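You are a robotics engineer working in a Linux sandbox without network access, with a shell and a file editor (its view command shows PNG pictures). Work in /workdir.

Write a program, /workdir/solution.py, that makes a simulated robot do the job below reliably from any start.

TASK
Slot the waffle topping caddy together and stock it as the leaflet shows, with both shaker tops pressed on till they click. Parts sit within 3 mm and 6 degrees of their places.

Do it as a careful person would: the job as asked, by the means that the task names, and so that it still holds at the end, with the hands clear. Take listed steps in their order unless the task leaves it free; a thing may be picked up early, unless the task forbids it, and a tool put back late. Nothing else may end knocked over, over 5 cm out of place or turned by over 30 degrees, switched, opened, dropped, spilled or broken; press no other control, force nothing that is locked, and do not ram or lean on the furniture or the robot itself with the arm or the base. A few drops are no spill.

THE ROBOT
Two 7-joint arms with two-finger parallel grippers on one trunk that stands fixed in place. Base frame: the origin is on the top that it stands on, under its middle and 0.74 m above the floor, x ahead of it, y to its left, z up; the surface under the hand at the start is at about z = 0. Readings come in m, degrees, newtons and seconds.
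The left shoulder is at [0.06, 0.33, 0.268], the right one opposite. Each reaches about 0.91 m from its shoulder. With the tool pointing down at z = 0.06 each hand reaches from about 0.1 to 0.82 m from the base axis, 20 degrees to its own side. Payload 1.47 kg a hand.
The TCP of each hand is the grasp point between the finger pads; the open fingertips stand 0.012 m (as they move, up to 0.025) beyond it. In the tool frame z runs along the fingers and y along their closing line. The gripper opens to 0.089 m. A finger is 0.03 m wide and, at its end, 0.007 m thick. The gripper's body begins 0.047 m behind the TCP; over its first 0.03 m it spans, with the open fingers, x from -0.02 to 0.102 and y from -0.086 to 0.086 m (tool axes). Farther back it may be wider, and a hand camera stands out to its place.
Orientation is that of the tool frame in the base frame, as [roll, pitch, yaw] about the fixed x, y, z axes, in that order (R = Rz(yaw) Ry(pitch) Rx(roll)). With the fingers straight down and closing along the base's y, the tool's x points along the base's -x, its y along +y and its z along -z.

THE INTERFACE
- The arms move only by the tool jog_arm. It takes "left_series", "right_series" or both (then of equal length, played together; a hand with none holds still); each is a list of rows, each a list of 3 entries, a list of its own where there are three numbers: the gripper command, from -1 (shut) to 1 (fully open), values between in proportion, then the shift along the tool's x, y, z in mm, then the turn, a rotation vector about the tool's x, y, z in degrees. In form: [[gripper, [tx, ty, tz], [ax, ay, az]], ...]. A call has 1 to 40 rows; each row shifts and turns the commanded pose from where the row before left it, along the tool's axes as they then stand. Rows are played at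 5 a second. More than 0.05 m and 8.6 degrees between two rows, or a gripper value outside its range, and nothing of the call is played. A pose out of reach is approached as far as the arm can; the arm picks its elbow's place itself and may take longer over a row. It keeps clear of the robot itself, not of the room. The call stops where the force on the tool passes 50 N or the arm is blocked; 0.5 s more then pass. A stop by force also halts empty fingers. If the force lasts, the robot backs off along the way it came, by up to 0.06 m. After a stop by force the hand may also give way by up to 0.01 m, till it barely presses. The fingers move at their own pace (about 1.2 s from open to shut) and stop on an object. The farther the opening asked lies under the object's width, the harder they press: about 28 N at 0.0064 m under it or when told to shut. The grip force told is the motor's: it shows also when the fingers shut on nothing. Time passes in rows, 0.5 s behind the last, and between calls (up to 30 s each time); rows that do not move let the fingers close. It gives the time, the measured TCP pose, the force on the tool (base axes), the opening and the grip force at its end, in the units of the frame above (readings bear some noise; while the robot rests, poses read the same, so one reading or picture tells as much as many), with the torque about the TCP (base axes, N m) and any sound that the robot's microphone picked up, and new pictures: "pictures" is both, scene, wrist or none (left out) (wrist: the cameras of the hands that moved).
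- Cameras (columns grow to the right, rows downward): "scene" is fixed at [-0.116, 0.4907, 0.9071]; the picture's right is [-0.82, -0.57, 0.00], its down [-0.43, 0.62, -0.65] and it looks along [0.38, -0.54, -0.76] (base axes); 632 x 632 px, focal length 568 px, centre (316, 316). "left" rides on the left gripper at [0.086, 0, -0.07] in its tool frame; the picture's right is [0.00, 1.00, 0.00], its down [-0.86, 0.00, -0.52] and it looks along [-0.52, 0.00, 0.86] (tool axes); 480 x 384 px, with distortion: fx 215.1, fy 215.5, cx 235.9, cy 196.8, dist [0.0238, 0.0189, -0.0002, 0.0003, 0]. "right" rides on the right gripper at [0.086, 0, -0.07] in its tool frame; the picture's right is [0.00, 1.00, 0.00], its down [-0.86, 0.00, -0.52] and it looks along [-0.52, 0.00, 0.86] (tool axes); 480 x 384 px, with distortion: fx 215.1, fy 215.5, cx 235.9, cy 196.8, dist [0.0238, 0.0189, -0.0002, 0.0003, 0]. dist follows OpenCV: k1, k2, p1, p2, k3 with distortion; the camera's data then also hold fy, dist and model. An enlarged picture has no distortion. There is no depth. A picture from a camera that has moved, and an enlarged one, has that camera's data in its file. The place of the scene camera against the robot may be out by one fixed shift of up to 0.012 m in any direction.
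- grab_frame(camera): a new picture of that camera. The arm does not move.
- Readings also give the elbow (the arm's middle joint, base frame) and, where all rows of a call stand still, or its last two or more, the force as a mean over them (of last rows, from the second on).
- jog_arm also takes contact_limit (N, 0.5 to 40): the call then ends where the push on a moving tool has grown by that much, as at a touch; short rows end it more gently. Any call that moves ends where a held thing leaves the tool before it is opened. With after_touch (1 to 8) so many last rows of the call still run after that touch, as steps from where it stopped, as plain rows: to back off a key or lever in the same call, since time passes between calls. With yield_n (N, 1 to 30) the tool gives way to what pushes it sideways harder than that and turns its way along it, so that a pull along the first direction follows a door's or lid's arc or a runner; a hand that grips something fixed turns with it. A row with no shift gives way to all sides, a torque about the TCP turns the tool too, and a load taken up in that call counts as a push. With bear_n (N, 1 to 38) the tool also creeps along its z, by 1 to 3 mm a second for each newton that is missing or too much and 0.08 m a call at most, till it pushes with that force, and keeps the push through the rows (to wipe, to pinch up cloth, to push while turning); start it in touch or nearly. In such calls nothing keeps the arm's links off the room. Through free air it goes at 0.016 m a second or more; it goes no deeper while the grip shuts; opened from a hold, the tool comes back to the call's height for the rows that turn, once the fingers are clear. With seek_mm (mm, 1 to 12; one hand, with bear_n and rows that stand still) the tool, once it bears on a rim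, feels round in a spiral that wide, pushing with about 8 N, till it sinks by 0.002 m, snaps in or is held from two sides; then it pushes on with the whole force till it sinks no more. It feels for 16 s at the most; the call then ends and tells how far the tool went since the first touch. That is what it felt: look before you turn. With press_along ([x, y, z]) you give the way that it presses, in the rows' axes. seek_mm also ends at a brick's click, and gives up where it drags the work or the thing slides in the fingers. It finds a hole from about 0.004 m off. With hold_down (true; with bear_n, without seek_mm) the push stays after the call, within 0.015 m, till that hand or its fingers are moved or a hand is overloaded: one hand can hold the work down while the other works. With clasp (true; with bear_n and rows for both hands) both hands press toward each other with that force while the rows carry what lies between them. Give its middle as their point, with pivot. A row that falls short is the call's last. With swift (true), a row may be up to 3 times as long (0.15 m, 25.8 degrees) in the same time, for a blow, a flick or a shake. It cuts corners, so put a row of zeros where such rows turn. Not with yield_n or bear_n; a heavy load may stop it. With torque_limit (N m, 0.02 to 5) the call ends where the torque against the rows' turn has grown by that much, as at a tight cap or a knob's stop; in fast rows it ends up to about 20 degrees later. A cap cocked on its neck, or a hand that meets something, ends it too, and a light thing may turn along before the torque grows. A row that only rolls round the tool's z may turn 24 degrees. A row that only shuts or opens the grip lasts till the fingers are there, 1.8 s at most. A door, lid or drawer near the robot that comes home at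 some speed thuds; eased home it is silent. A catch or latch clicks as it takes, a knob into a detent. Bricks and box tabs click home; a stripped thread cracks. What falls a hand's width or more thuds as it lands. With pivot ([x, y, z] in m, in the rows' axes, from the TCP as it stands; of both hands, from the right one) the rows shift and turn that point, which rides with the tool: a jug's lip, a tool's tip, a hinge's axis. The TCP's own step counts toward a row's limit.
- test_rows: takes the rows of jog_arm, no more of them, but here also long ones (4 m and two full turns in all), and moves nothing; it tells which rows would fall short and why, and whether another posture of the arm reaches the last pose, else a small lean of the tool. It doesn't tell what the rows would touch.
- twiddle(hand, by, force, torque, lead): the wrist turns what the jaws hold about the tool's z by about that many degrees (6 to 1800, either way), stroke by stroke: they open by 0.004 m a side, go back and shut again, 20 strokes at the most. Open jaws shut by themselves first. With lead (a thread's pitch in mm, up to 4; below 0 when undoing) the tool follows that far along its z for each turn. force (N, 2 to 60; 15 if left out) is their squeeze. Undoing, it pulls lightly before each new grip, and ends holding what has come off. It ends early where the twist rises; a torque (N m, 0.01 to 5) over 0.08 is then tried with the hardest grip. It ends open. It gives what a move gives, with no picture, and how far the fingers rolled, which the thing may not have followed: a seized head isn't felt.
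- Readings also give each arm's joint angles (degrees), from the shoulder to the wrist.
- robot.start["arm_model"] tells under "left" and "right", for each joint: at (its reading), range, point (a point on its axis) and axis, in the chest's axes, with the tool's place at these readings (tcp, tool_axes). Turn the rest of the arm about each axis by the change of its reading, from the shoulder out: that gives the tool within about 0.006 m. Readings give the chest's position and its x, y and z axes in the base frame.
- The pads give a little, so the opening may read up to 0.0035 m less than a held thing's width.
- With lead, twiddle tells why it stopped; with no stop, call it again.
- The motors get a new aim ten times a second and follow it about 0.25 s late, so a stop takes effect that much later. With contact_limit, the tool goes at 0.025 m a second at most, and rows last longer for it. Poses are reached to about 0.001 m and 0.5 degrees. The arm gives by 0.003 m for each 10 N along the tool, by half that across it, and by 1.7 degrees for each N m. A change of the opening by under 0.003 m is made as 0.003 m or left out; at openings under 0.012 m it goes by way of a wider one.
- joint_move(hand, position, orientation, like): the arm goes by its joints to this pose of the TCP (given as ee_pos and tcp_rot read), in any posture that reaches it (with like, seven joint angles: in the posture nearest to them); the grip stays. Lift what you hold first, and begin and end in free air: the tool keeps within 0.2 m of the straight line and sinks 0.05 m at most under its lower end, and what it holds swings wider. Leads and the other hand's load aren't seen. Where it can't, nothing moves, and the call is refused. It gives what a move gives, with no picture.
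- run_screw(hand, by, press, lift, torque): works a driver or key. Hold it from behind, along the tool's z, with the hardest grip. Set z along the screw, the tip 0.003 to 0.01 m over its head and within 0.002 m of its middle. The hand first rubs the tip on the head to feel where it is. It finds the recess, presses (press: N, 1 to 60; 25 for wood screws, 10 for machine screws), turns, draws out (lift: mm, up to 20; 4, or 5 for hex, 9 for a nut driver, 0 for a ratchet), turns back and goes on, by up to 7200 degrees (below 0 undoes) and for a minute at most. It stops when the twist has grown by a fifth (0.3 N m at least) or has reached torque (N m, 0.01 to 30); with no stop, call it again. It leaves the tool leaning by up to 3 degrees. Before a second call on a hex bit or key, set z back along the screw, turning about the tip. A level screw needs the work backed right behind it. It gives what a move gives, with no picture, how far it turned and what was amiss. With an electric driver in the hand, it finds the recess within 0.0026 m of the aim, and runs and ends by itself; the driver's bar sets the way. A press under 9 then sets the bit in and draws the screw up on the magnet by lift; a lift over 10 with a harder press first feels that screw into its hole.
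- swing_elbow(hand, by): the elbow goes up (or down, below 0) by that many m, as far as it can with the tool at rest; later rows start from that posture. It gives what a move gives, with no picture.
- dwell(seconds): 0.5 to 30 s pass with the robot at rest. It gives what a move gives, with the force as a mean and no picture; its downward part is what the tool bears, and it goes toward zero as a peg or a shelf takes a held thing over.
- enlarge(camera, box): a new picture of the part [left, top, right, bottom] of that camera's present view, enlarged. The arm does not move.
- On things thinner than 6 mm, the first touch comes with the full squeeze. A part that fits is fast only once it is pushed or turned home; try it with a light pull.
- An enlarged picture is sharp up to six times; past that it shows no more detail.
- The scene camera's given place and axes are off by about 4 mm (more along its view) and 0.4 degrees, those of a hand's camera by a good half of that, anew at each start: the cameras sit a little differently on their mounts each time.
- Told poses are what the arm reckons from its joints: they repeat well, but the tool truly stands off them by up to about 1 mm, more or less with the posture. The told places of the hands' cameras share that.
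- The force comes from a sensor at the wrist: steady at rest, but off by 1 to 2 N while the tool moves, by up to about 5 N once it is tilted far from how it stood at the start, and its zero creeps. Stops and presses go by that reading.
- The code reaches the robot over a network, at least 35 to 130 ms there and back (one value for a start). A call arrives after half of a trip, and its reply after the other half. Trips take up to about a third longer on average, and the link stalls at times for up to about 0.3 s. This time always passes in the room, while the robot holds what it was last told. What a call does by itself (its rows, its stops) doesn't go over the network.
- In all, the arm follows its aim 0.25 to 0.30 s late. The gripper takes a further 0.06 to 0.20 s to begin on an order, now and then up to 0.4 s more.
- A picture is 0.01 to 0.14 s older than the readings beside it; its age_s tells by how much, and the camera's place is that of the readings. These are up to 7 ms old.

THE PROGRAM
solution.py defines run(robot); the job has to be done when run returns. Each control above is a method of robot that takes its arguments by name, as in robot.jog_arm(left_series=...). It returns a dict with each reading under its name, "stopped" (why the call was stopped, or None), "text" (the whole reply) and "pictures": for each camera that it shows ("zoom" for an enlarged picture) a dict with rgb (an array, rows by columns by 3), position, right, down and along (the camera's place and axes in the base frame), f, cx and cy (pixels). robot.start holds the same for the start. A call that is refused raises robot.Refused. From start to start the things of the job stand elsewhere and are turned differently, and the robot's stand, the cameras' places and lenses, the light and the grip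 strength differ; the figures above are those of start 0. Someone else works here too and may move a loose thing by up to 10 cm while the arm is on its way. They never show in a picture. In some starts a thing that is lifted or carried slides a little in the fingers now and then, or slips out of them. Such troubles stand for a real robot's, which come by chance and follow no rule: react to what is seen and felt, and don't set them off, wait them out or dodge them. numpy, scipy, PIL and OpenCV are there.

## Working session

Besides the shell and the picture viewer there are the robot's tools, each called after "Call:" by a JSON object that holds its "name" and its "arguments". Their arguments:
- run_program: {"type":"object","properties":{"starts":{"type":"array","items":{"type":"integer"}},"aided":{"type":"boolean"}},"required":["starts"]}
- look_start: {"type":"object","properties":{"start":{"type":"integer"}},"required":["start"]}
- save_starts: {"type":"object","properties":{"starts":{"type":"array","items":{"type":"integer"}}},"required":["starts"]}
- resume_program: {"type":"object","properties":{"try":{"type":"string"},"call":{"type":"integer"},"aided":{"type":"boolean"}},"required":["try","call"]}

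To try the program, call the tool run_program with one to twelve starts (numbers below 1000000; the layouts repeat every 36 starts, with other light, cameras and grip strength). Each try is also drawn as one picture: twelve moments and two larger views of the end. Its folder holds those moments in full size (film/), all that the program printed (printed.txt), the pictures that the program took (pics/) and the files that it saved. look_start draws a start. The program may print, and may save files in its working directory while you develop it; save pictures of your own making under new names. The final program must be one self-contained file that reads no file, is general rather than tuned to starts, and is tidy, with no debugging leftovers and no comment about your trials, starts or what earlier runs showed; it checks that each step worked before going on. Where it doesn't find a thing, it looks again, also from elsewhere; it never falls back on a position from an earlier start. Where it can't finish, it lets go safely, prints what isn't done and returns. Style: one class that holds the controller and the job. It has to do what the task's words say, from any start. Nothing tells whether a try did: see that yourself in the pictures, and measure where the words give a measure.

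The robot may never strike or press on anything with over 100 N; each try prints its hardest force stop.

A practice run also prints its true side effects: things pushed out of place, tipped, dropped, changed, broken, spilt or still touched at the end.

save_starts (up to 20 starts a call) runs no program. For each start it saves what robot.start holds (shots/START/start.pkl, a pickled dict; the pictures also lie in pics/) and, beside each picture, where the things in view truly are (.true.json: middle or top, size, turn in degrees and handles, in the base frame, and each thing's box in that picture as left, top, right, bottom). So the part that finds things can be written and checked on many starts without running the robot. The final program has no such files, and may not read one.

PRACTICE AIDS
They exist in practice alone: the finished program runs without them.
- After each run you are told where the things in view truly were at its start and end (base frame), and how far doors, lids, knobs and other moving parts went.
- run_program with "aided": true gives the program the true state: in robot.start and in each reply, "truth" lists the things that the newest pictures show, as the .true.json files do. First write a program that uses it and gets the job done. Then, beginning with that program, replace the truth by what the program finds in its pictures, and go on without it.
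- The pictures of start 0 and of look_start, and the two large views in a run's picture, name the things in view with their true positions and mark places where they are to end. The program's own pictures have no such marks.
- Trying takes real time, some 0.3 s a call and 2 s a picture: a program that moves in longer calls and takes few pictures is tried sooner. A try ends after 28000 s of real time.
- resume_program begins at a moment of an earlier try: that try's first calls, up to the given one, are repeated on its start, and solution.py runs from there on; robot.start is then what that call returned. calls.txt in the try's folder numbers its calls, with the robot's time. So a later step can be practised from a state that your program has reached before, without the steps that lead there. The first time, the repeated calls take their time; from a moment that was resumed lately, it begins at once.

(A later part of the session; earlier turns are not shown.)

```bash
cd /workdir && cat src/50_job.py; ls dev; cat dev/build.py dev/ed.py dev/sm.py
```

```text
    # ---------------------------------------------------------------- handling

    @staticmethod
    def hover_height(thing):
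        """How far over its grip the hand stands to look at a thing."""
        return height_of(thing.kind) - GRIPS[thing.kind][2] + 25

    @staticmethod
    def sight_height(thing):
        """How far over its seat a part is held while the seat is measured."""
        return {"top": 75, "sign": 40}.get(thing.kind, ENTRY[thing.kind] + 12)

    def crowded_by_board(self, thing):
        """The way from the handle board to a divider that stands so close that the knuckles don't fit between."""
        board = self.things["board"]
        if thing.kind == "divider" and not (board.placed or fallen(board.pose) or fallen(thing.pose)):
            offset = carried(inverse(thing.pose), board.pose[:3, 3])
            if abs(offset[1]) < 75 and abs(offset[0]) < 100:
                return -np.sign(offset[1]) * thing.pose[:3, 1]
        return None

    def approach(self, thing, option):
        """The tool's poses for taking a thing: where it looks, the way near, the way down to the grip and the way out."""
        pick, away = thing.pose @ frame(yaw=option.spin) @ option.grasp, self.crowded_by_board(thing)
        if fallen(thing.pose):
            look = pick @ frame(z=-self.hover_height(thing))
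            return SimpleNamespace(look=look, near=[look @ frame(z=15)], down=[pick], out=[look])
        look = shifted(pick, z=self.hover_height(thing))
        if away is None:
            return SimpleNamespace(look=look, near=[shifted(look, z=-15)], down=[pick], out=[shifted(pick, z=12 + 2 * thing.pose[2, 3])])

        # Next to the handle board the tool comes tilted away from it, so that a knuckle passes the handle's bar.
        def tilted(angle, about):
            return frame(*about) @ turn(*np.cross((0, 0, 1), away) * angle) @ frame(*-about) @ pick

        steep, held = tilted(12, carried(pick, (0, 0, tip_reach(6))) + (0, 0, 8)), tilted(4, thing.pose[:3, 3])
        drawn = held @ frame(z=-20)
        return SimpleNamespace(look=shifted(look, z=70), near=[shifted(steep, *away * side + (0, 0, up)) for side, up in ((12, 80), (12, 22), (0, 21))],
                               down=[shifted(steep, z=5), held], out=[drawn, shifted(drawn, *away * 14 + (0, 0, 12)), shifted(pick, *away * 24 + (0, 0, 45))])

    def choose(self, thing, goals, hands):
        """Brings the hand that can best take a thing to one of its goals over the thing, and returns how it will do so."""
        options = self.options(thing, goals, hands)
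        for hand in dict.fromkeys(option.hand for option in options):
            own = [(option, self.approach(thing, option)) for option in options if option.hand == hand][:80]
            self.use(hand)
            self.overlook(hand, thing.pose, np.clip(self.polar(hand, own[0][1].look)[2], -120, 120))
            takes = {}
            for option, poses in own:
                self.opening[hand] = option.opening
                there, key = self.way_to(hand, poses.look), (option.spin, option.index)
                taking = [*there, *poses.near, *poses.down, *poses.out]
                if key not in takes:
                    takes[key] = self.reaches(hand, taking)
                if not takes[key]:
                    continue
                over = shifted(option.goal, z=self.sight_height(thing)) @ option.grasp
                onward = self.route(hand, taking[-1], over, self.loaded_points(thing.kind, option.grasp, option.width), self.prisms((thing.name,)))
                if self.reaches(hand, [*taking, *onward, option.goal @ option.grasp]):
                    self.set_fingers(hand, option.opening)
                    self.go(hand, there)
                    return option
        return None

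    def confirm(self, hand, thing, play):
        """Makes sure that a thing still stands within some play of where it was last seen."""
        before = thing.pose
        thing.lost = not self.locate(hand, thing)
        if thing.lost or apart(thing.pose, before) > play:
            raise RuntimeError(f"the {thing.name} has moved")

    def grip(self, thing, option):
        """Shuts the fingers on a thing, coming from the place to look at it."""
        hand = option.hand
        self.confirm(hand, thing, 8)
        self.wait(1.5)
        self.confirm(hand, thing, 2.5)
        thing.tried.append((hand, option.index))
        poses = self.approach(thing, option)
        self.go(hand, [*poses.near[:-1], shifted(poses.near[-1], z=4)], 15)
        self.settle(hand, poses.near[-1], np.array([0, 0, tip_reach(option.opening)]), min((option.opening - option.width) / 8, 0.8))
        self.move(hand, poses.down, 2 if fallen(thing.pose) else 5, contact_limit=5)
        if norm(self.tool(hand)[:3, 3] - poses.down[-1][:3, 3]) > (2 if self.reading["stopped"] else 3):
            self.move(hand, poses.near[::-1], 8)
            thing.lost = fallen(thing.pose)
            raise RuntimeError(f"the {hand} hand can't get to the {thing.name}")
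        self.set_fingers(hand, 0)
        if abs(self.gap(hand) - option.width + 1) > 3.2:
            thing.lost = True
            raise RuntimeError(f"the {hand} hand missed the {thing.name}")
        x, _, z = (inverse(self.tool(hand)) @ thing.pose - inverse(option.grasp))[:3, 3]
        thing.pose = self.tool(hand) @ frame(x, 0, z) @ inverse(option.grasp)
        thing.placed, thing.held, self.load[hand] = False, option, thing
        # A squeezed thing looks displaced; by how much is seen while it still stands.
        seen = self.see_load(hand) if thing.kind in ROUND else None
        thing.distortion = np.eye(4) if seen is None else inverse(thing.pose) @ seen
        return poses.out

    def take(self, thing, goals, hands):
        """Picks a thing up so that it can be set at one of its goals, and returns how; None if no arm can do both."""
        option = self.choose(thing, goals, hands)
        if option:
            self.go(option.hand, self.grip(thing, option), 7)
        return option

    def release(self, hand):
        """Opens a hand a little and takes it off its load, backwards first if one finger is under the load."""
        thing, self.load[hand] = self.load[hand], None
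        self.set_fingers(hand, min(thing.held.width + (5.5 if thing.kind in ROUND else 9), thing.held.opening))
        back = self.aim[hand] @ frame(z=-25 * (abs(self.aim[hand][2, 1]) > 0.5))
        self.go(hand, [back, shifted(back, z=self.hover_height(thing))], 8)

    def set_down(self, hand, spots):
        """Puts what a hand holds on the table, at the first of some spots that it can reach."""
        thing = self.load[hand]
        grasp = inverse(thing.pose) @ self.tool(hand)
        for spot in spots:
            way = self.way_to(hand, shifted(spot, z=14) @ grasp)
            room = self.clearance(carried(spot @ grasp, self.hand_points(thing.held.opening)), self.prisms((thing.name,)))
            if (room > 3 or len(spots) == 1) and self.reaches(hand, way + [spot @ grasp]):
                self.carry(hand, way[-1])
                self.lower(hand, 30, 1, 4)
                thing.pose = spot
                return self.release(hand)
        raise RuntimeError(f"there is no room to set the {thing.name} down")

    def let_go(self):
        """Empties the hand that is in use, gently, and takes it up."""
        hand = self.hand
        thing = self.load[hand]
        if thing:
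            with suppress(RuntimeError):
                self.set_down(hand, sorted(self.free_spots(thing), key=lambda spot: self.strain(hand, spot @ inverse(thing.pose) @ self.tool(hand))))
        if self.load[hand]:
            with suppress(RuntimeError):
                self.lower(hand, 300, 5, 4)
            thing.lost, self.load[hand] = True, None
        if self.opening[hand] == 0:
            self.set_fingers(hand, self.gap(hand) + 8)
        self.move(hand, [at_height(self.aim[hand], max(self.aim[hand][2, 3], 200))], 10)

    # --------------------------------------------------------------------- job

    def seats(self, thing):
        """What a part goes into, and the poses in the frame of that in which the part is in its place."""
        if thing.name in DIVIDERS:
            return self.things["base"], [frame(GROOVE_X * DIVIDERS[thing.name], 0, FLOOR, yaw) for yaw in (90, -90)]
        if thing.name in STOCK:
            _, _, column, row = STOCK[thing.name]
            return self.things["base"], [frame(column * CELL_X, row * CELL_Y, FLOOR, 90 * row)]
        if thing.name in TOPS:
            return self.things[TOPS[thing.name]], [frame(z=TOP_SEAT, yaw=yaw) for yaw in (0, 30, -30)]
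        if thing.name == "sign":
            return self.things["board"], [frame(z=SIGN_SEAT, yaw=yaw) for yaw in (0, 180)]
        return self.things["base"], [frame(z=FLOOR, yaw=yaw) for yaw in (0, 180)]

    def sight(self, hand, thing, anchor, seat):
        """Holds a part over its seat and measures both; returns the seat's pose and how the part is held."""
        base = self.things["base"]
        for _ in range(3):
            grasp = inverse(thing.pose) @ self.tool(hand)
            self.carry(hand, anchor.pose @ seat @ frame(10 * (thing.name in STOCK), 0, self.sight_height(thing)) @ grasp)
            grasp, before = self.measure_grasp(hand), base.pose
            if not self.locate(hand, base, 5, 2):
                base.lost = True
                self.search(base)
            elif apart(base.pose, before) < 4 and anchor is base:
                return base.pose @ seat, grasp
            elif apart(base.pose, before) < 4:
                play = (3, 3, 0, 0, 0, 0) if anchor.kind in ROUND else (0, 1.5, 0, 1, 0, 1)
                pose, quality = self.refine([self.look_at(hand, anchor)], anchor, play, anchor.pose)
                return (pose if quality >= GOOD_FIT[anchor.kind] else anchor.pose) @ seat, grasp
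        raise RuntimeError("the base doesn't stay in its place")

    def insert(self, hand, thing, anchor, seat):
        """Lowers a held part into its seat, feeling for the way in with light taps."""
        entry = ENTRY[thing.kind]
        for x, y in TAPS:
            goal, grasp = self.sight(hand, thing, anchor, seat)

            def height():
                return (self.tool(hand) @ inverse(grasp))[2, 3] - goal[2, 3]

            self.settle(hand, shifted(goal @ frame(x, y), z=entry + 4) @ grasp, inverse(grasp)[:3, 3])
            if self.lower(hand, 12 if thing.kind == "board" else 8.5, 1, 3):
                if height() < 12 or self.lower(hand, height() - 5, 3, 8):
                    if thing.name in STOCK:
                        drift = (self.tool(hand) @ inverse(grasp) - goal)[:2, 3]
                        self.move(hand, [shifted(self.aim[hand], *-drift, -1)], 1, contact_limit=5)
                    self.lower(hand, height() + 4, 1, 5)
                if height() < 3.5:
                    return
            self.lift(hand, entry + 8 - height(), 5)
        raise RuntimeError(f"the {thing.name} doesn't go in")

    def press(self, top):
        """Presses a shaker top with the shut fingertips, harder and harder until it clicks."""
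        hand = self.hand
        self.set_fingers(hand, 0)
        poses = [frame(*top.pose[:2, 3], FLOOR + TOP_SEAT + height_of("top") + tip_reach(0), yaw) @ pointing_down(0) for yaw in range(0, 360, 15)]
        poses.sort(key=lambda pose: self.strain(hand, pose) + norm(rotation_vector(inverse(pose) @ self.aim[hand])) / 100)
        ways = (self.way_to(hand, shifted(pose, z=10)) for pose in poses[:8])
        way = next((way for way in ways if self.reaches(hand, way + [shifted(way[-1], z=-20)])), None)
        if way is None:
            raise RuntimeError(f"the {top.name} is out of reach for pressing")
        self.go(hand, way)
        self.lower(hand, 16, 1.5, 4)
        clicked = False
        for force in (10, 16, 22, 28, 33, 38):
            self.move(hand, [self.aim[hand]] * 5, bear_n=force)
            clicked = any("snap" in line or "click" in line for line in self.reading["text"].split("\n") if line.startswith("heard"))
            if clicked:
                break
        self.aim[hand] = self.tool(hand)
        self.lift(hand, 50)
        if not clicked:
            raise RuntimeError(f"the {top.name} didn't click")

    def free(self, thing):
        """Stands a part that has fallen or is hard to get at where there is room round it."""
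        if thing.kind == "divider" and abs(thing.pose[2, 3] - REST_FLOOR) < 1 and not fallen(thing.pose):
            return self.slide_rest(thing)
        option = self.take(thing, self.free_spots(thing), HANDS)
        if option:
            self.set_down(option.hand, [option.goal])

    def slide_rest(self, divider):
        """Draws the rest a little away from the robot by the handle board that stands in it."""
        board = self.things["board"]
        away = min((divider.pose[:2, 3] - axis for axis, _ in self.columns()), key=norm)
        shift = frame(*away / norm(away) * self.rest_play)
        option = self.rest_play and self.choose(board, [shift @ board.pose @ frame(yaw=yaw) for yaw in (0, 180)], self.calibrated)
        if option:
            self.grip(board, option)
            self.rest_play = 0
            for thing in (self.things[name] for name in ("rest", *DIVIDERS)):
                thing.pose = thing.pose if thing.placed else shift @ thing.pose
            self.go(option.hand, [shift @ self.aim[option.hand]], 2)
            self.release(option.hand)

    def make_room(self):
        """Frees the parts that would be hard to get at when their turn comes, with the caddy grown up beside them."""
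        parts = [self.things[name] for name in STEPS]
        poses, hemmed_in = [thing.pose for thing in parts], []
        for thing in parts:
            anchor, seats = self.seats(thing)
            options = self.options(thing, [anchor.pose @ seat for seat in seats], self.calibrated)
            if not options or options[0].cost > 18:
                hemmed_in.append(thing)
            thing.pose = anchor.pose @ seats[0]
        for thing, pose in zip(parts, poses):
            thing.pose = pose
        for thing in hemmed_in:
            self.attempt(thing, self.free)

    def bring(self, thing):
        """Takes a part from where it stands and puts it in its place."""
        anchor, seats = self.seats(thing)
        option = not fallen(thing.pose) and self.take(thing, [anchor.pose @ seat for seat in seats], self.calibrated)
        if not option:
            self.free(thing)
            raise RuntimeError(f"the {thing.name} couldn't be brought to its place in one go")
        seat = inverse(anchor.pose) @ option.goal
        self.insert(option.hand, thing, anchor, seat)
        thing.pose, thing.placed = anchor.pose @ seat, True
        self.release(option.hand)

    def peer_down(self, hand, thing):
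        """Takes a hand's camera straight over a part of the caddy, if it gets there."""
        for twist in (0, 45, -45, 90, -90):
            pose = frame(yaw=bearing(self.aim[hand][:, 0]) + twist) @ pointing_down(-15)
            pose = shifted(pose, *at_height(thing.pose, 305)[:3, 3] - (pose @ self.mount[hand])[:3, 3])
            way = self.way_to(hand, pose)
            if self.column_room(carried(pose, self.envelope(hand))).min() > 10 and self.reaches(hand, way):
                return self.go(hand, way)

    def check(self, thing):
        """Makes sure by sight that a part sits in its place."""
        base = self.things["base"]
        seat = inverse(base.pose) @ thing.pose
        loose = thing.name in (*STOCK, "sign")
        tolerance = min(1.9 + 0.2 * len(thing.tried), 2.6) if loose else 4
        for again in (False, True):
            if again:
                self.peer_down(self.hand, thing)
            self.locate(self.hand, base, 4, 1.5)
            thing.pose = base.pose @ seat
            seen = self.locate(self.hand, thing, 1 if thing.colour == "wood" else 5, 2)
            if seen and apart(thing.pose, base.pose @ seat) < tolerance:
                thing.pose = base.pose @ seat
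                return
        thing.placed, thing.lost = False, not seen
        raise RuntimeError(f"the {thing.name} isn't in its place")

    def fit(self, thing):
        """Does one step of the leaflet."""
        if not thing.placed:
            self.bring(thing)
        self.check(thing)
        if thing.name in TOPS:
            self.press(thing)

    def attempt(self, thing, action):
        """Does something with a part, and tries again where it goes wrong."""
        for _ in range(10):
            try:
                if thing.lost:
                    self.recover(thing)
                return action(thing)
            except RuntimeError as trouble:
                print(f"Trying again, as {trouble}.")
                self.let_go()
        raise RuntimeError(f"all attempts with the {thing.name} failed")

    def work(self):
        """Does the job, or as much of it as can be done."""
        remaining = list(STEPS)
        try:
            self.take_stock()
            self.make_room()
            for name in STEPS:
                self.attempt(self.things[name], self.fit)
                if name in TOPS:
                    del self.things[name]
                    self.things[TOPS[name]].kind = "capped"
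                    self.attempt(self.things[TOPS[name]], self.fit)
                remaining.remove(name)
        except (RuntimeError, self.robot.Refused) as trouble:
            print(f"Stopped, as {trouble}. Not done: {', '.join(remaining)}.")
        for hand in HANDS:
            self.park(hand)


def run(robot):
    CaddyJob(robot).work()
awk.py
build.py
cal.py
col.py
cont.py
data.py
db.py
drops.py
ed.py
hand.py
lay.py
layouts.pkl
mkl.py
mont.py
off.py
rect.py
ring.py
rv.py
sil.py
sm.py
sv.py
t1.py
t10.py
t11.py
t12.py
t13.py
t14.py
t15.py
t16.py
t2.py
t3.py
t4.py
t5.py
t6.py
t7.py
t8.py
t9.py
tile.py
v1.py
v2.py
x1.py
x2.py
x3.py
x4.py
x5.py
x6.py
x7.py
x8.py
x_aid.py
x_lay.py
x_lays.py
x_parts.py
x_rec.py
"""usage: build.py [extra dev files...]  -> solution.py"""
import sys, glob
src = ''.join(open(f).read() for f in sorted(glob.glob('/workdir/src/*.py')))
for f in sys.argv[1:]:
    src += '\n\n' + open('/workdir/dev/' + f).read()
compile(src, 'solution.py', 'exec')
open('/workdir/solution.py', 'w').write(src)
print(src.count('\n'), 'lines')
def sub(p,a,b):
    p='/workdir/'+(p if '/' in p else 'src/'+p); s=open(p).read(); assert s.count(a)==1,(p,s.count(a),a); open(p,'w').write(s.replace(a,b))
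def between(p,a,b,new):
    p='/workdir/'+(p if '/' in p else 'src/'+p); s=open(p).read(); i=s.index(a); k=s.index(b,i+1) if b else len(s); open(p,'w').write(s[:i]+new+s[k:])
"""sm.py RUNPREFIX : compact summary"""
import sys,glob,re,ast,numpy as np
def end(T):
    b=[t for t in T if t['name']=='caddy base']
    if not b: return 'no base'
    b=b[0]; a=np.radians(b['yaw']); Rm=np.array([[np.cos(a),np.sin(a)],[-np.sin(a),np.cos(a)]]); o=[]
    W={'strawberry':[(-65,31.3)],'blueberry':[(0,31.3)],'caramel':[(65,31.3)],'sugar':[(-65,-31.3)],'sprinkles':[(0,-31.3)],'cinnamon':[(65,-31.3)],'shaker':[(-65,-31.3),(65,-31.3)],'cross':[(-32.5,0),(32.5,0)],'handle':[(0,0)],'toppings':[(0,0)]}
    for t in T:
        k=t['name'].split()[0]
        if k in W:
            p=Rm@(np.array(t['centre'][:2])-b['centre'][:2])*1000; e=min((p-w for w in W[k]),key=np.linalg.norm)
            o.append(f"{k[:4]} {e[0]:.1f},{e[1]:.1f} z{t['foot_top_z'][0]*1000:.0f}"+(f" T{t['tilt']}" if t['tilt'] else '')+('!!' if np.linalg.norm(e)>2.4 else ''))
    return ' | '.join(o)
for d in sorted(glob.glob('/workdir/runs/'+sys.argv[1]+'*')):
    try: L=open(d+'/log.txt').read().split('\n')
    except Exception: print(d,'no log'); continue
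    print('==',d.split('/')[-1],'done',sum(' DONE ' in l for l in L),'taps',sum('lower 8.5 3 STOP' in l or 'lower 12 3 STOP' in l for l in L),[l.split()[0] for l in L if l[:1].isdigit()][-1],'s',[l.split()[1] for l in L if l.startswith('WALL')])
    last=None
    for l in L:
        if re.search(r'TROUBLE|FREE|SEARCH|EXAMINE|Stopped|Error|thud|CAL \w+ False',l) and not l.startswith('PRINT Trying'):
            l=l.replace('RuntimeError: ','')
            if l.split(' ',1)[-1]!=last: print('  ',l[:130])
            last=l.split(' ',1)[-1]
        if l.startswith('END'): print('  ',end(ast.literal_eval(l[4:])))
```

```bash
cd /workdir && rm -rf tmp/src_ctx6 && cp -r src tmp/src_ctx6 && python dev/build.py && cat dev/x_rec.py dev/x_aid.py dev/x5.py dev/x8.py; cat dev/t14.py; nproc
```

```text
1659 lines
import time as _time, pickle as _pickle
_LOG=[]
def LOG(*a):
    _LOG.append(' '.join(str(x) for x in a))
    with open('log.txt','a') as f: f.write(_LOG[-1]+'\n')
def _strip(r):
    r=dict(r)
    if r.get('pictures'): r['pictures']={k:{a:b for a,b in p.items() if a!='rgb'} for k,p in r['pictures'].items()}
    return r
class Rec:
    def __init__(s,robot): s.robot=robot; s.start=robot.start; s.Refused=robot.Refused; s.calls=[]; s.t=_time.time()
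    def __getattr__(s,name):
        f=getattr(s.robot,name)
        def call(**k):
            t=_time.time()
            try: r=f(**k)
            except s.Refused as e:
                s.calls.append((name,k,str(e),_time.time()-t,len(_LOG))); LOG('REFUSED',name,str(e)[:150]); raise
            s.calls.append((name,k,_strip(r),_time.time()-t,len(_LOG))); return r
        return call
    def save(s):
        _pickle.dump((_strip(s.start),s.calls),open('rec.pkl','wb'))
        T={}
        for c in s.calls: T[c[0]]=T.get(c[0],0)+c[3]
        LOG('WALL',round(_time.time()-s.t),{k:(sum(c[0]==k for c in s.calls),round(v)) for k,v in T.items()})
NAMES={'cross divider':'divider','handle board':'board','toppings sign':'sign','shaker top':'top','caddy base':'base','divider rest':'rest','leaflet':'leaflet',
 'sugar shaker':'shaker','cinnamon shaker':'shaker','strawberry sauce bottle':'bottle','caramel sauce bottle':'bottle','sprinkles jar':'jar','blueberry jar':'jar'}
def tpose(t): return frame(t['centre'][0]*1000,t['centre'][1]*1000,t['foot_top_z'][0]*1000,t['yaw'])
import traceback as _tb
def _r(a,n=1): return np.round(np.asarray(a,float),n).tolist()
class Dev(CaddyJob):
    """logs only; the truth is never used for acting"""
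    T=[]
    def L(self,*a): LOG(f"{self.reading['time_s']:.0f}",*a)
    def look(self,hand,points=None):
        v=super().look(hand,points); self.T=self.robot.calls[-1][2].get('truth') or []
        v.n=sum(c[0]=='enlarge' for c in self.robot.calls)-1
        STATE[v.n]=(_copy.deepcopy(self.things),_copy.deepcopy(self.mount_error),dict(self.table_colour),v.gap); return v
    def terr(self,thing,pose):
        c=[t for t in self.T if NAMES.get(t['name'])==thing.kind.replace('capped','shaker')]
        if not c: return ''
        mid=carried(pose,(0,0,{'bottle':130,'capped':86}.get(thing.kind,height_of(thing.kind))/2))
        t=min(c,key=lambda t:norm(np.array(t['centre'])*1000-mid)); e=(mid-np.array(t['centre'])*1000)@self.tool(self.hand)[:3,:3]
        return f"err {_r(e)}"+(f" {wrapped(bearing(pose[:,0])-t['yaw'],180):.1f}" if thing.kind not in ROUND else '')+(f" TILT {t['tilt']}" if t['tilt'] else '')
    def refine(self,views,thing,spread,pivot):
        p,q=super().refine(views,thing,spread,pivot); d=inverse(thing.pose)@p; view=views[0]
        if len(views)>1: return p,q
        FITS.append((view.n,thing.name,thing.pose,spread,pivot,p,q))
        self.L(f" #{view.n}",view.hand[0],'held' if self.load[view.hand] is thing else 'see',thing.name,f"q{q:.2f} d",_r(d[:3,3]),_r(rotation_vector(d)),self.terr(thing,p)); return p,q
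    def examine(self,views,thing,guesses):
        s,p=super().examine(views,thing,guesses); EX.append(([v.n for v in views],thing.name,guesses,s,p))
        self.L('EXAMINE',thing.name,[v.n for v in views],len(guesses),f'{s:.2f} slant {slant(p):.0f}',_r(middle_of(thing.kind,p),0),self.terr(thing,p)); return s,p
    def calibrate(self,hand):
        super().calibrate(hand); e=self.mount_error[hand]; self.L('CAL',hand,hand in self.calibrated,_r(e[:3,3],2),_r(rotation_vector(e),2))
    def choose(self,thing,goals,hands):
        o=super().choose(thing,goals,hands)
        self.L('CHOOSE',thing.name,o and (o.hand,round(float(o.cost),1),o.spin,'grasp',o.index,_r(o.goal[:2,3],0)),_r(thing.pose[:2,3],0)); return o
    def lower(self,hand,depth,stride,limit):
        z=self.aim[hand][2,3]; f=super().lower(hand,depth,stride,limit); t=self.load[hand]
        self.L('  lower',round(depth,1),limit,'free' if f else f'STOP after {z-self.tool(hand)[2,3]:.1f}',t and f'foot {t.pose[2,3]:.1f}' or f'z {self.tool(hand)[2,3]:.1f}'); return f
    def move(self,hand,way,stride=40.,**o):
        try: return super().move(hand,way,stride,**o)
        finally:
            r=self.reading; h=[l for l in r['text'].split('\n') if l.startswith('heard')]
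            if 'bear_n' in o or h or (r['stopped'] and 'changed by as much' not in r['stopped']): self.L('  move',o,h,r[hand+'_contact_force'],round(self.tool(hand)[2,3],1),(r['stopped'] or '')[:110])
    def let_go(self):
        self.L('TROUBLE',_tb.format_exc().strip().split('\n')[-1]); super().let_go()
    def search(self,thing): self.L('SEARCH',thing.name); super().search(thing)
    def fit(self,thing): super().fit(thing); self.L('DONE',thing.name)
    def low_way(self,hand,end):
        W=super().low_way(hand,end); t=self.load[hand]; dz=t.pose[2,3]-self.tool(hand)[2,3]
        self.L('  LOW',self.reaches(hand,W),[round(p[2,3]+dz) for p in W]); return W
    def free(self,thing): self.L('FREE',thing.name); super().free(thing)
    def sight(self,hand,thing,anchor,seat): self.goal=super().sight(hand,thing,anchor,seat); return self.goal
    def insert(self,hand,thing,anchor,seat):
        super().insert(hand,thing,anchor,seat); e=inverse(self.goal[0])@self.tool(hand)@inverse(self.goal[1]); self.L('  MISS',thing.name,_r(e[:3,3]),_r(rotation_vector(e)))
    def park(self,hand):
        if 'sign' in self.things and self.things['sign'].placed and not getattr(self,'ended',0):
            self.ended=1; self.overlook(self.hand,self.things['base'].pose); self.look_at(self.hand,self.things['base'],30); LOG('END',self.T)
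        super().park(hand)
import copy as _copy
STATE={}; FITS=[]; EX=[]
def run(robot):
    robot=Rec(robot); j=Dev(robot)
    import builtins; pr=builtins.print
    globals()['print']=lambda *a:(LOG('PRINT',*a),None if a[0].startswith('Trying') else pr(*a))
    try: j.work()
    except Exception as e: LOG(_tb.format_exc()[-1500:]); pr('CRASH',repr(e))
    _pickle.dump((STATE,FITS),open('state.pkl','wb')); _pickle.dump((EX,j.bare_table),open('ex.pkl','wb')); robot.save()
class Drop(Dev):
    """practice drops by opening the fingers; then the normal recovery"""
    todo=[]
    def carry(self,hand,pose):
        th=self.load[hand]
        if th.name not in self.todo: return super().carry(hand,pose)
        self.todo.remove(th.name); rng=self.rng
        way=self.low_way(hand,pose) if apart(pose,self.aim[hand])>40 else None
        if not way or not self.reaches(hand,way): way=self.way_to(hand,pose)
        P=subdivided([self.aim[hand],*way],35); tip=th.kind!='board' and rng.random()<TIP
        if tip:
            pr=self.prisms((th.name,)); k=int(np.argmax([min(self.separation(p[None,:3,3],pr)[0].min(),110)-p[2,3]/3 for p in P]))
            p=at_height(P[k],max(P[k][2,3],110)); tilts=[p@turn(s*35,0,0) for s in(1,-1)]
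            t=max(tilts,key=lambda t:self.clearance(carried(t,self.envelope(hand)),pr))
            if self.clearance(carried(t,self.envelope(hand)),pr)>5 and self.reaches(hand,P[1:k+1]+[p,t]): self.go(hand,P[1:k+1]+[p,t],36)
            else: self.go(hand,P[1:k+1]+[p],36)
            self.load[hand]=None; self.set_fingers(hand,80)
        else:
            rows=self.rows(hand,way,35); k=int(len(rows)-rng.uniform(1,7)) if rng.random()<.6 else int(len(rows)*rng.uniform(.05,1))
            rows=rows[:k+2]
            for r in rows[-3:]: r[0]=min(2*(GRIPS[th.kind][0]+22)/89-1,1)
            if len(rows)>40: self.robot.jog_arm(**{hand+'_series':rows[:-40]})
            b=self.tool(hand); self.reading=self.robot.jog_arm(**{hand+'_series':rows[-40:]})
            self.aim[hand]=self.tool(hand); self.opening[hand]=GRIPS[th.kind][0]+22; self.load[hand]=None; th.pose=self.tool(hand)@inverse(b)@th.pose
        th.lost=True; raise RuntimeError(f'DROPPED {th.name} tip={tip}')
    def make_room(self):
        super().make_room()
        self.rng=np.random.default_rng(SEED+int(abs(self.robot.start['right_ee_pos'][1])*1e4)+int(self.robot.start['pictures']['scene']['f']*100))
        self.todo=[STEPS[self.rng.choice(g)] for g in GROUPS]
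SEED=0; TIP=.5; GROUPS=[[0,1,2,2],[3,4,5,6,7,8],[9,10,11,11]]
Dev=Drop
exec(open('/workdir/dev/drops.py').read())
import time
ims=[]; known={}; sel=[int(a) for a in sys.argv[1:]]
if os.path.exists('/workdir/tmp/known.pkl'): known=pickle.load(open('/workdir/tmp/known.pkl','rb'))
def scene(R,name,N,M):
    j,_=R.at(N[0]); V=[R.at(n)[1] for n in N]; W=[R.at(n)[1] for n in M]; th=j.things[name]
    for h in HANDS: j.things[h+' arm'].colour='white'
    for o in list(j.things.values()):
        if o.kind[0]=='x':
            if (R.d,o.name) in known: o.kind,o.pose=known[R.d,o.name]
            else: del j.things[o.name]
    T=np.zeros((431,243),np.uint8); T[5:425,38:215]=1; j.bare_table=4*cv2.distanceTransform(T,cv2.DIST_L2,5)
    return j,V,W,th
for i,(R,name,N,M,t) in enumerate(alldrops() if 't14' in sys.argv[0] else []):
    if sel and i not in sel: continue
    j,V,W,th=scene(R,name,N,M)
    if th.kind=='top' and not t['tilt']: continue
    x,y=th.pose[:2,3]; area=((x-240,y-240),(x+240,y+240)); t0=time.time()
    S=j.candidates(V,th,area)[:2]
    if th.kind=='top': G=[j.upended('top',p) for p in S]
    else: P=j.fallen_candidates(V,th,area); G=P+[j.upended(th.kind,p) for p in P]+S
    c=np.array(t['centre'])*1000
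    def d(p): return f"{np.round(middle_of(th.kind,p)-c).astype(int)} t{slant(p):.0f}"
    near=[norm(middle_of(th.kind,g)-c)<40 for g in G]
    s,p=j.examine(W,th,list(compress(G,near))); th.pose=p=j.grounded(th.kind,p); th.lost=False; known[R.d,name]=(th.kind,p); t1=time.time()
    O=j.options(th,j.free_spots(th),HANDS)
    print(i,name[:12],'tilt',t['tilt'],''.join('+-'[1-int(n)] for n in near),d(p),f'{s:.2f} {t1-t0:.0f}s |',len(O),O and (round(float(O[0].cost),1),O[0].index,round(180-slant(p@frame(yaw=O[0].spin)@O[0].grasp)),round(180-slant(O[0].goal@O[0].grasp))),f'{time.time()-t1:.0f}s',flush=True)
    ims.append(draw(j,W[0],th,p,f'{i}'))
if ims: pickle.dump(known,open('/workdir/tmp/known.pkl','wb')); sheet(ims[:12],4,scale=.7)
2
```

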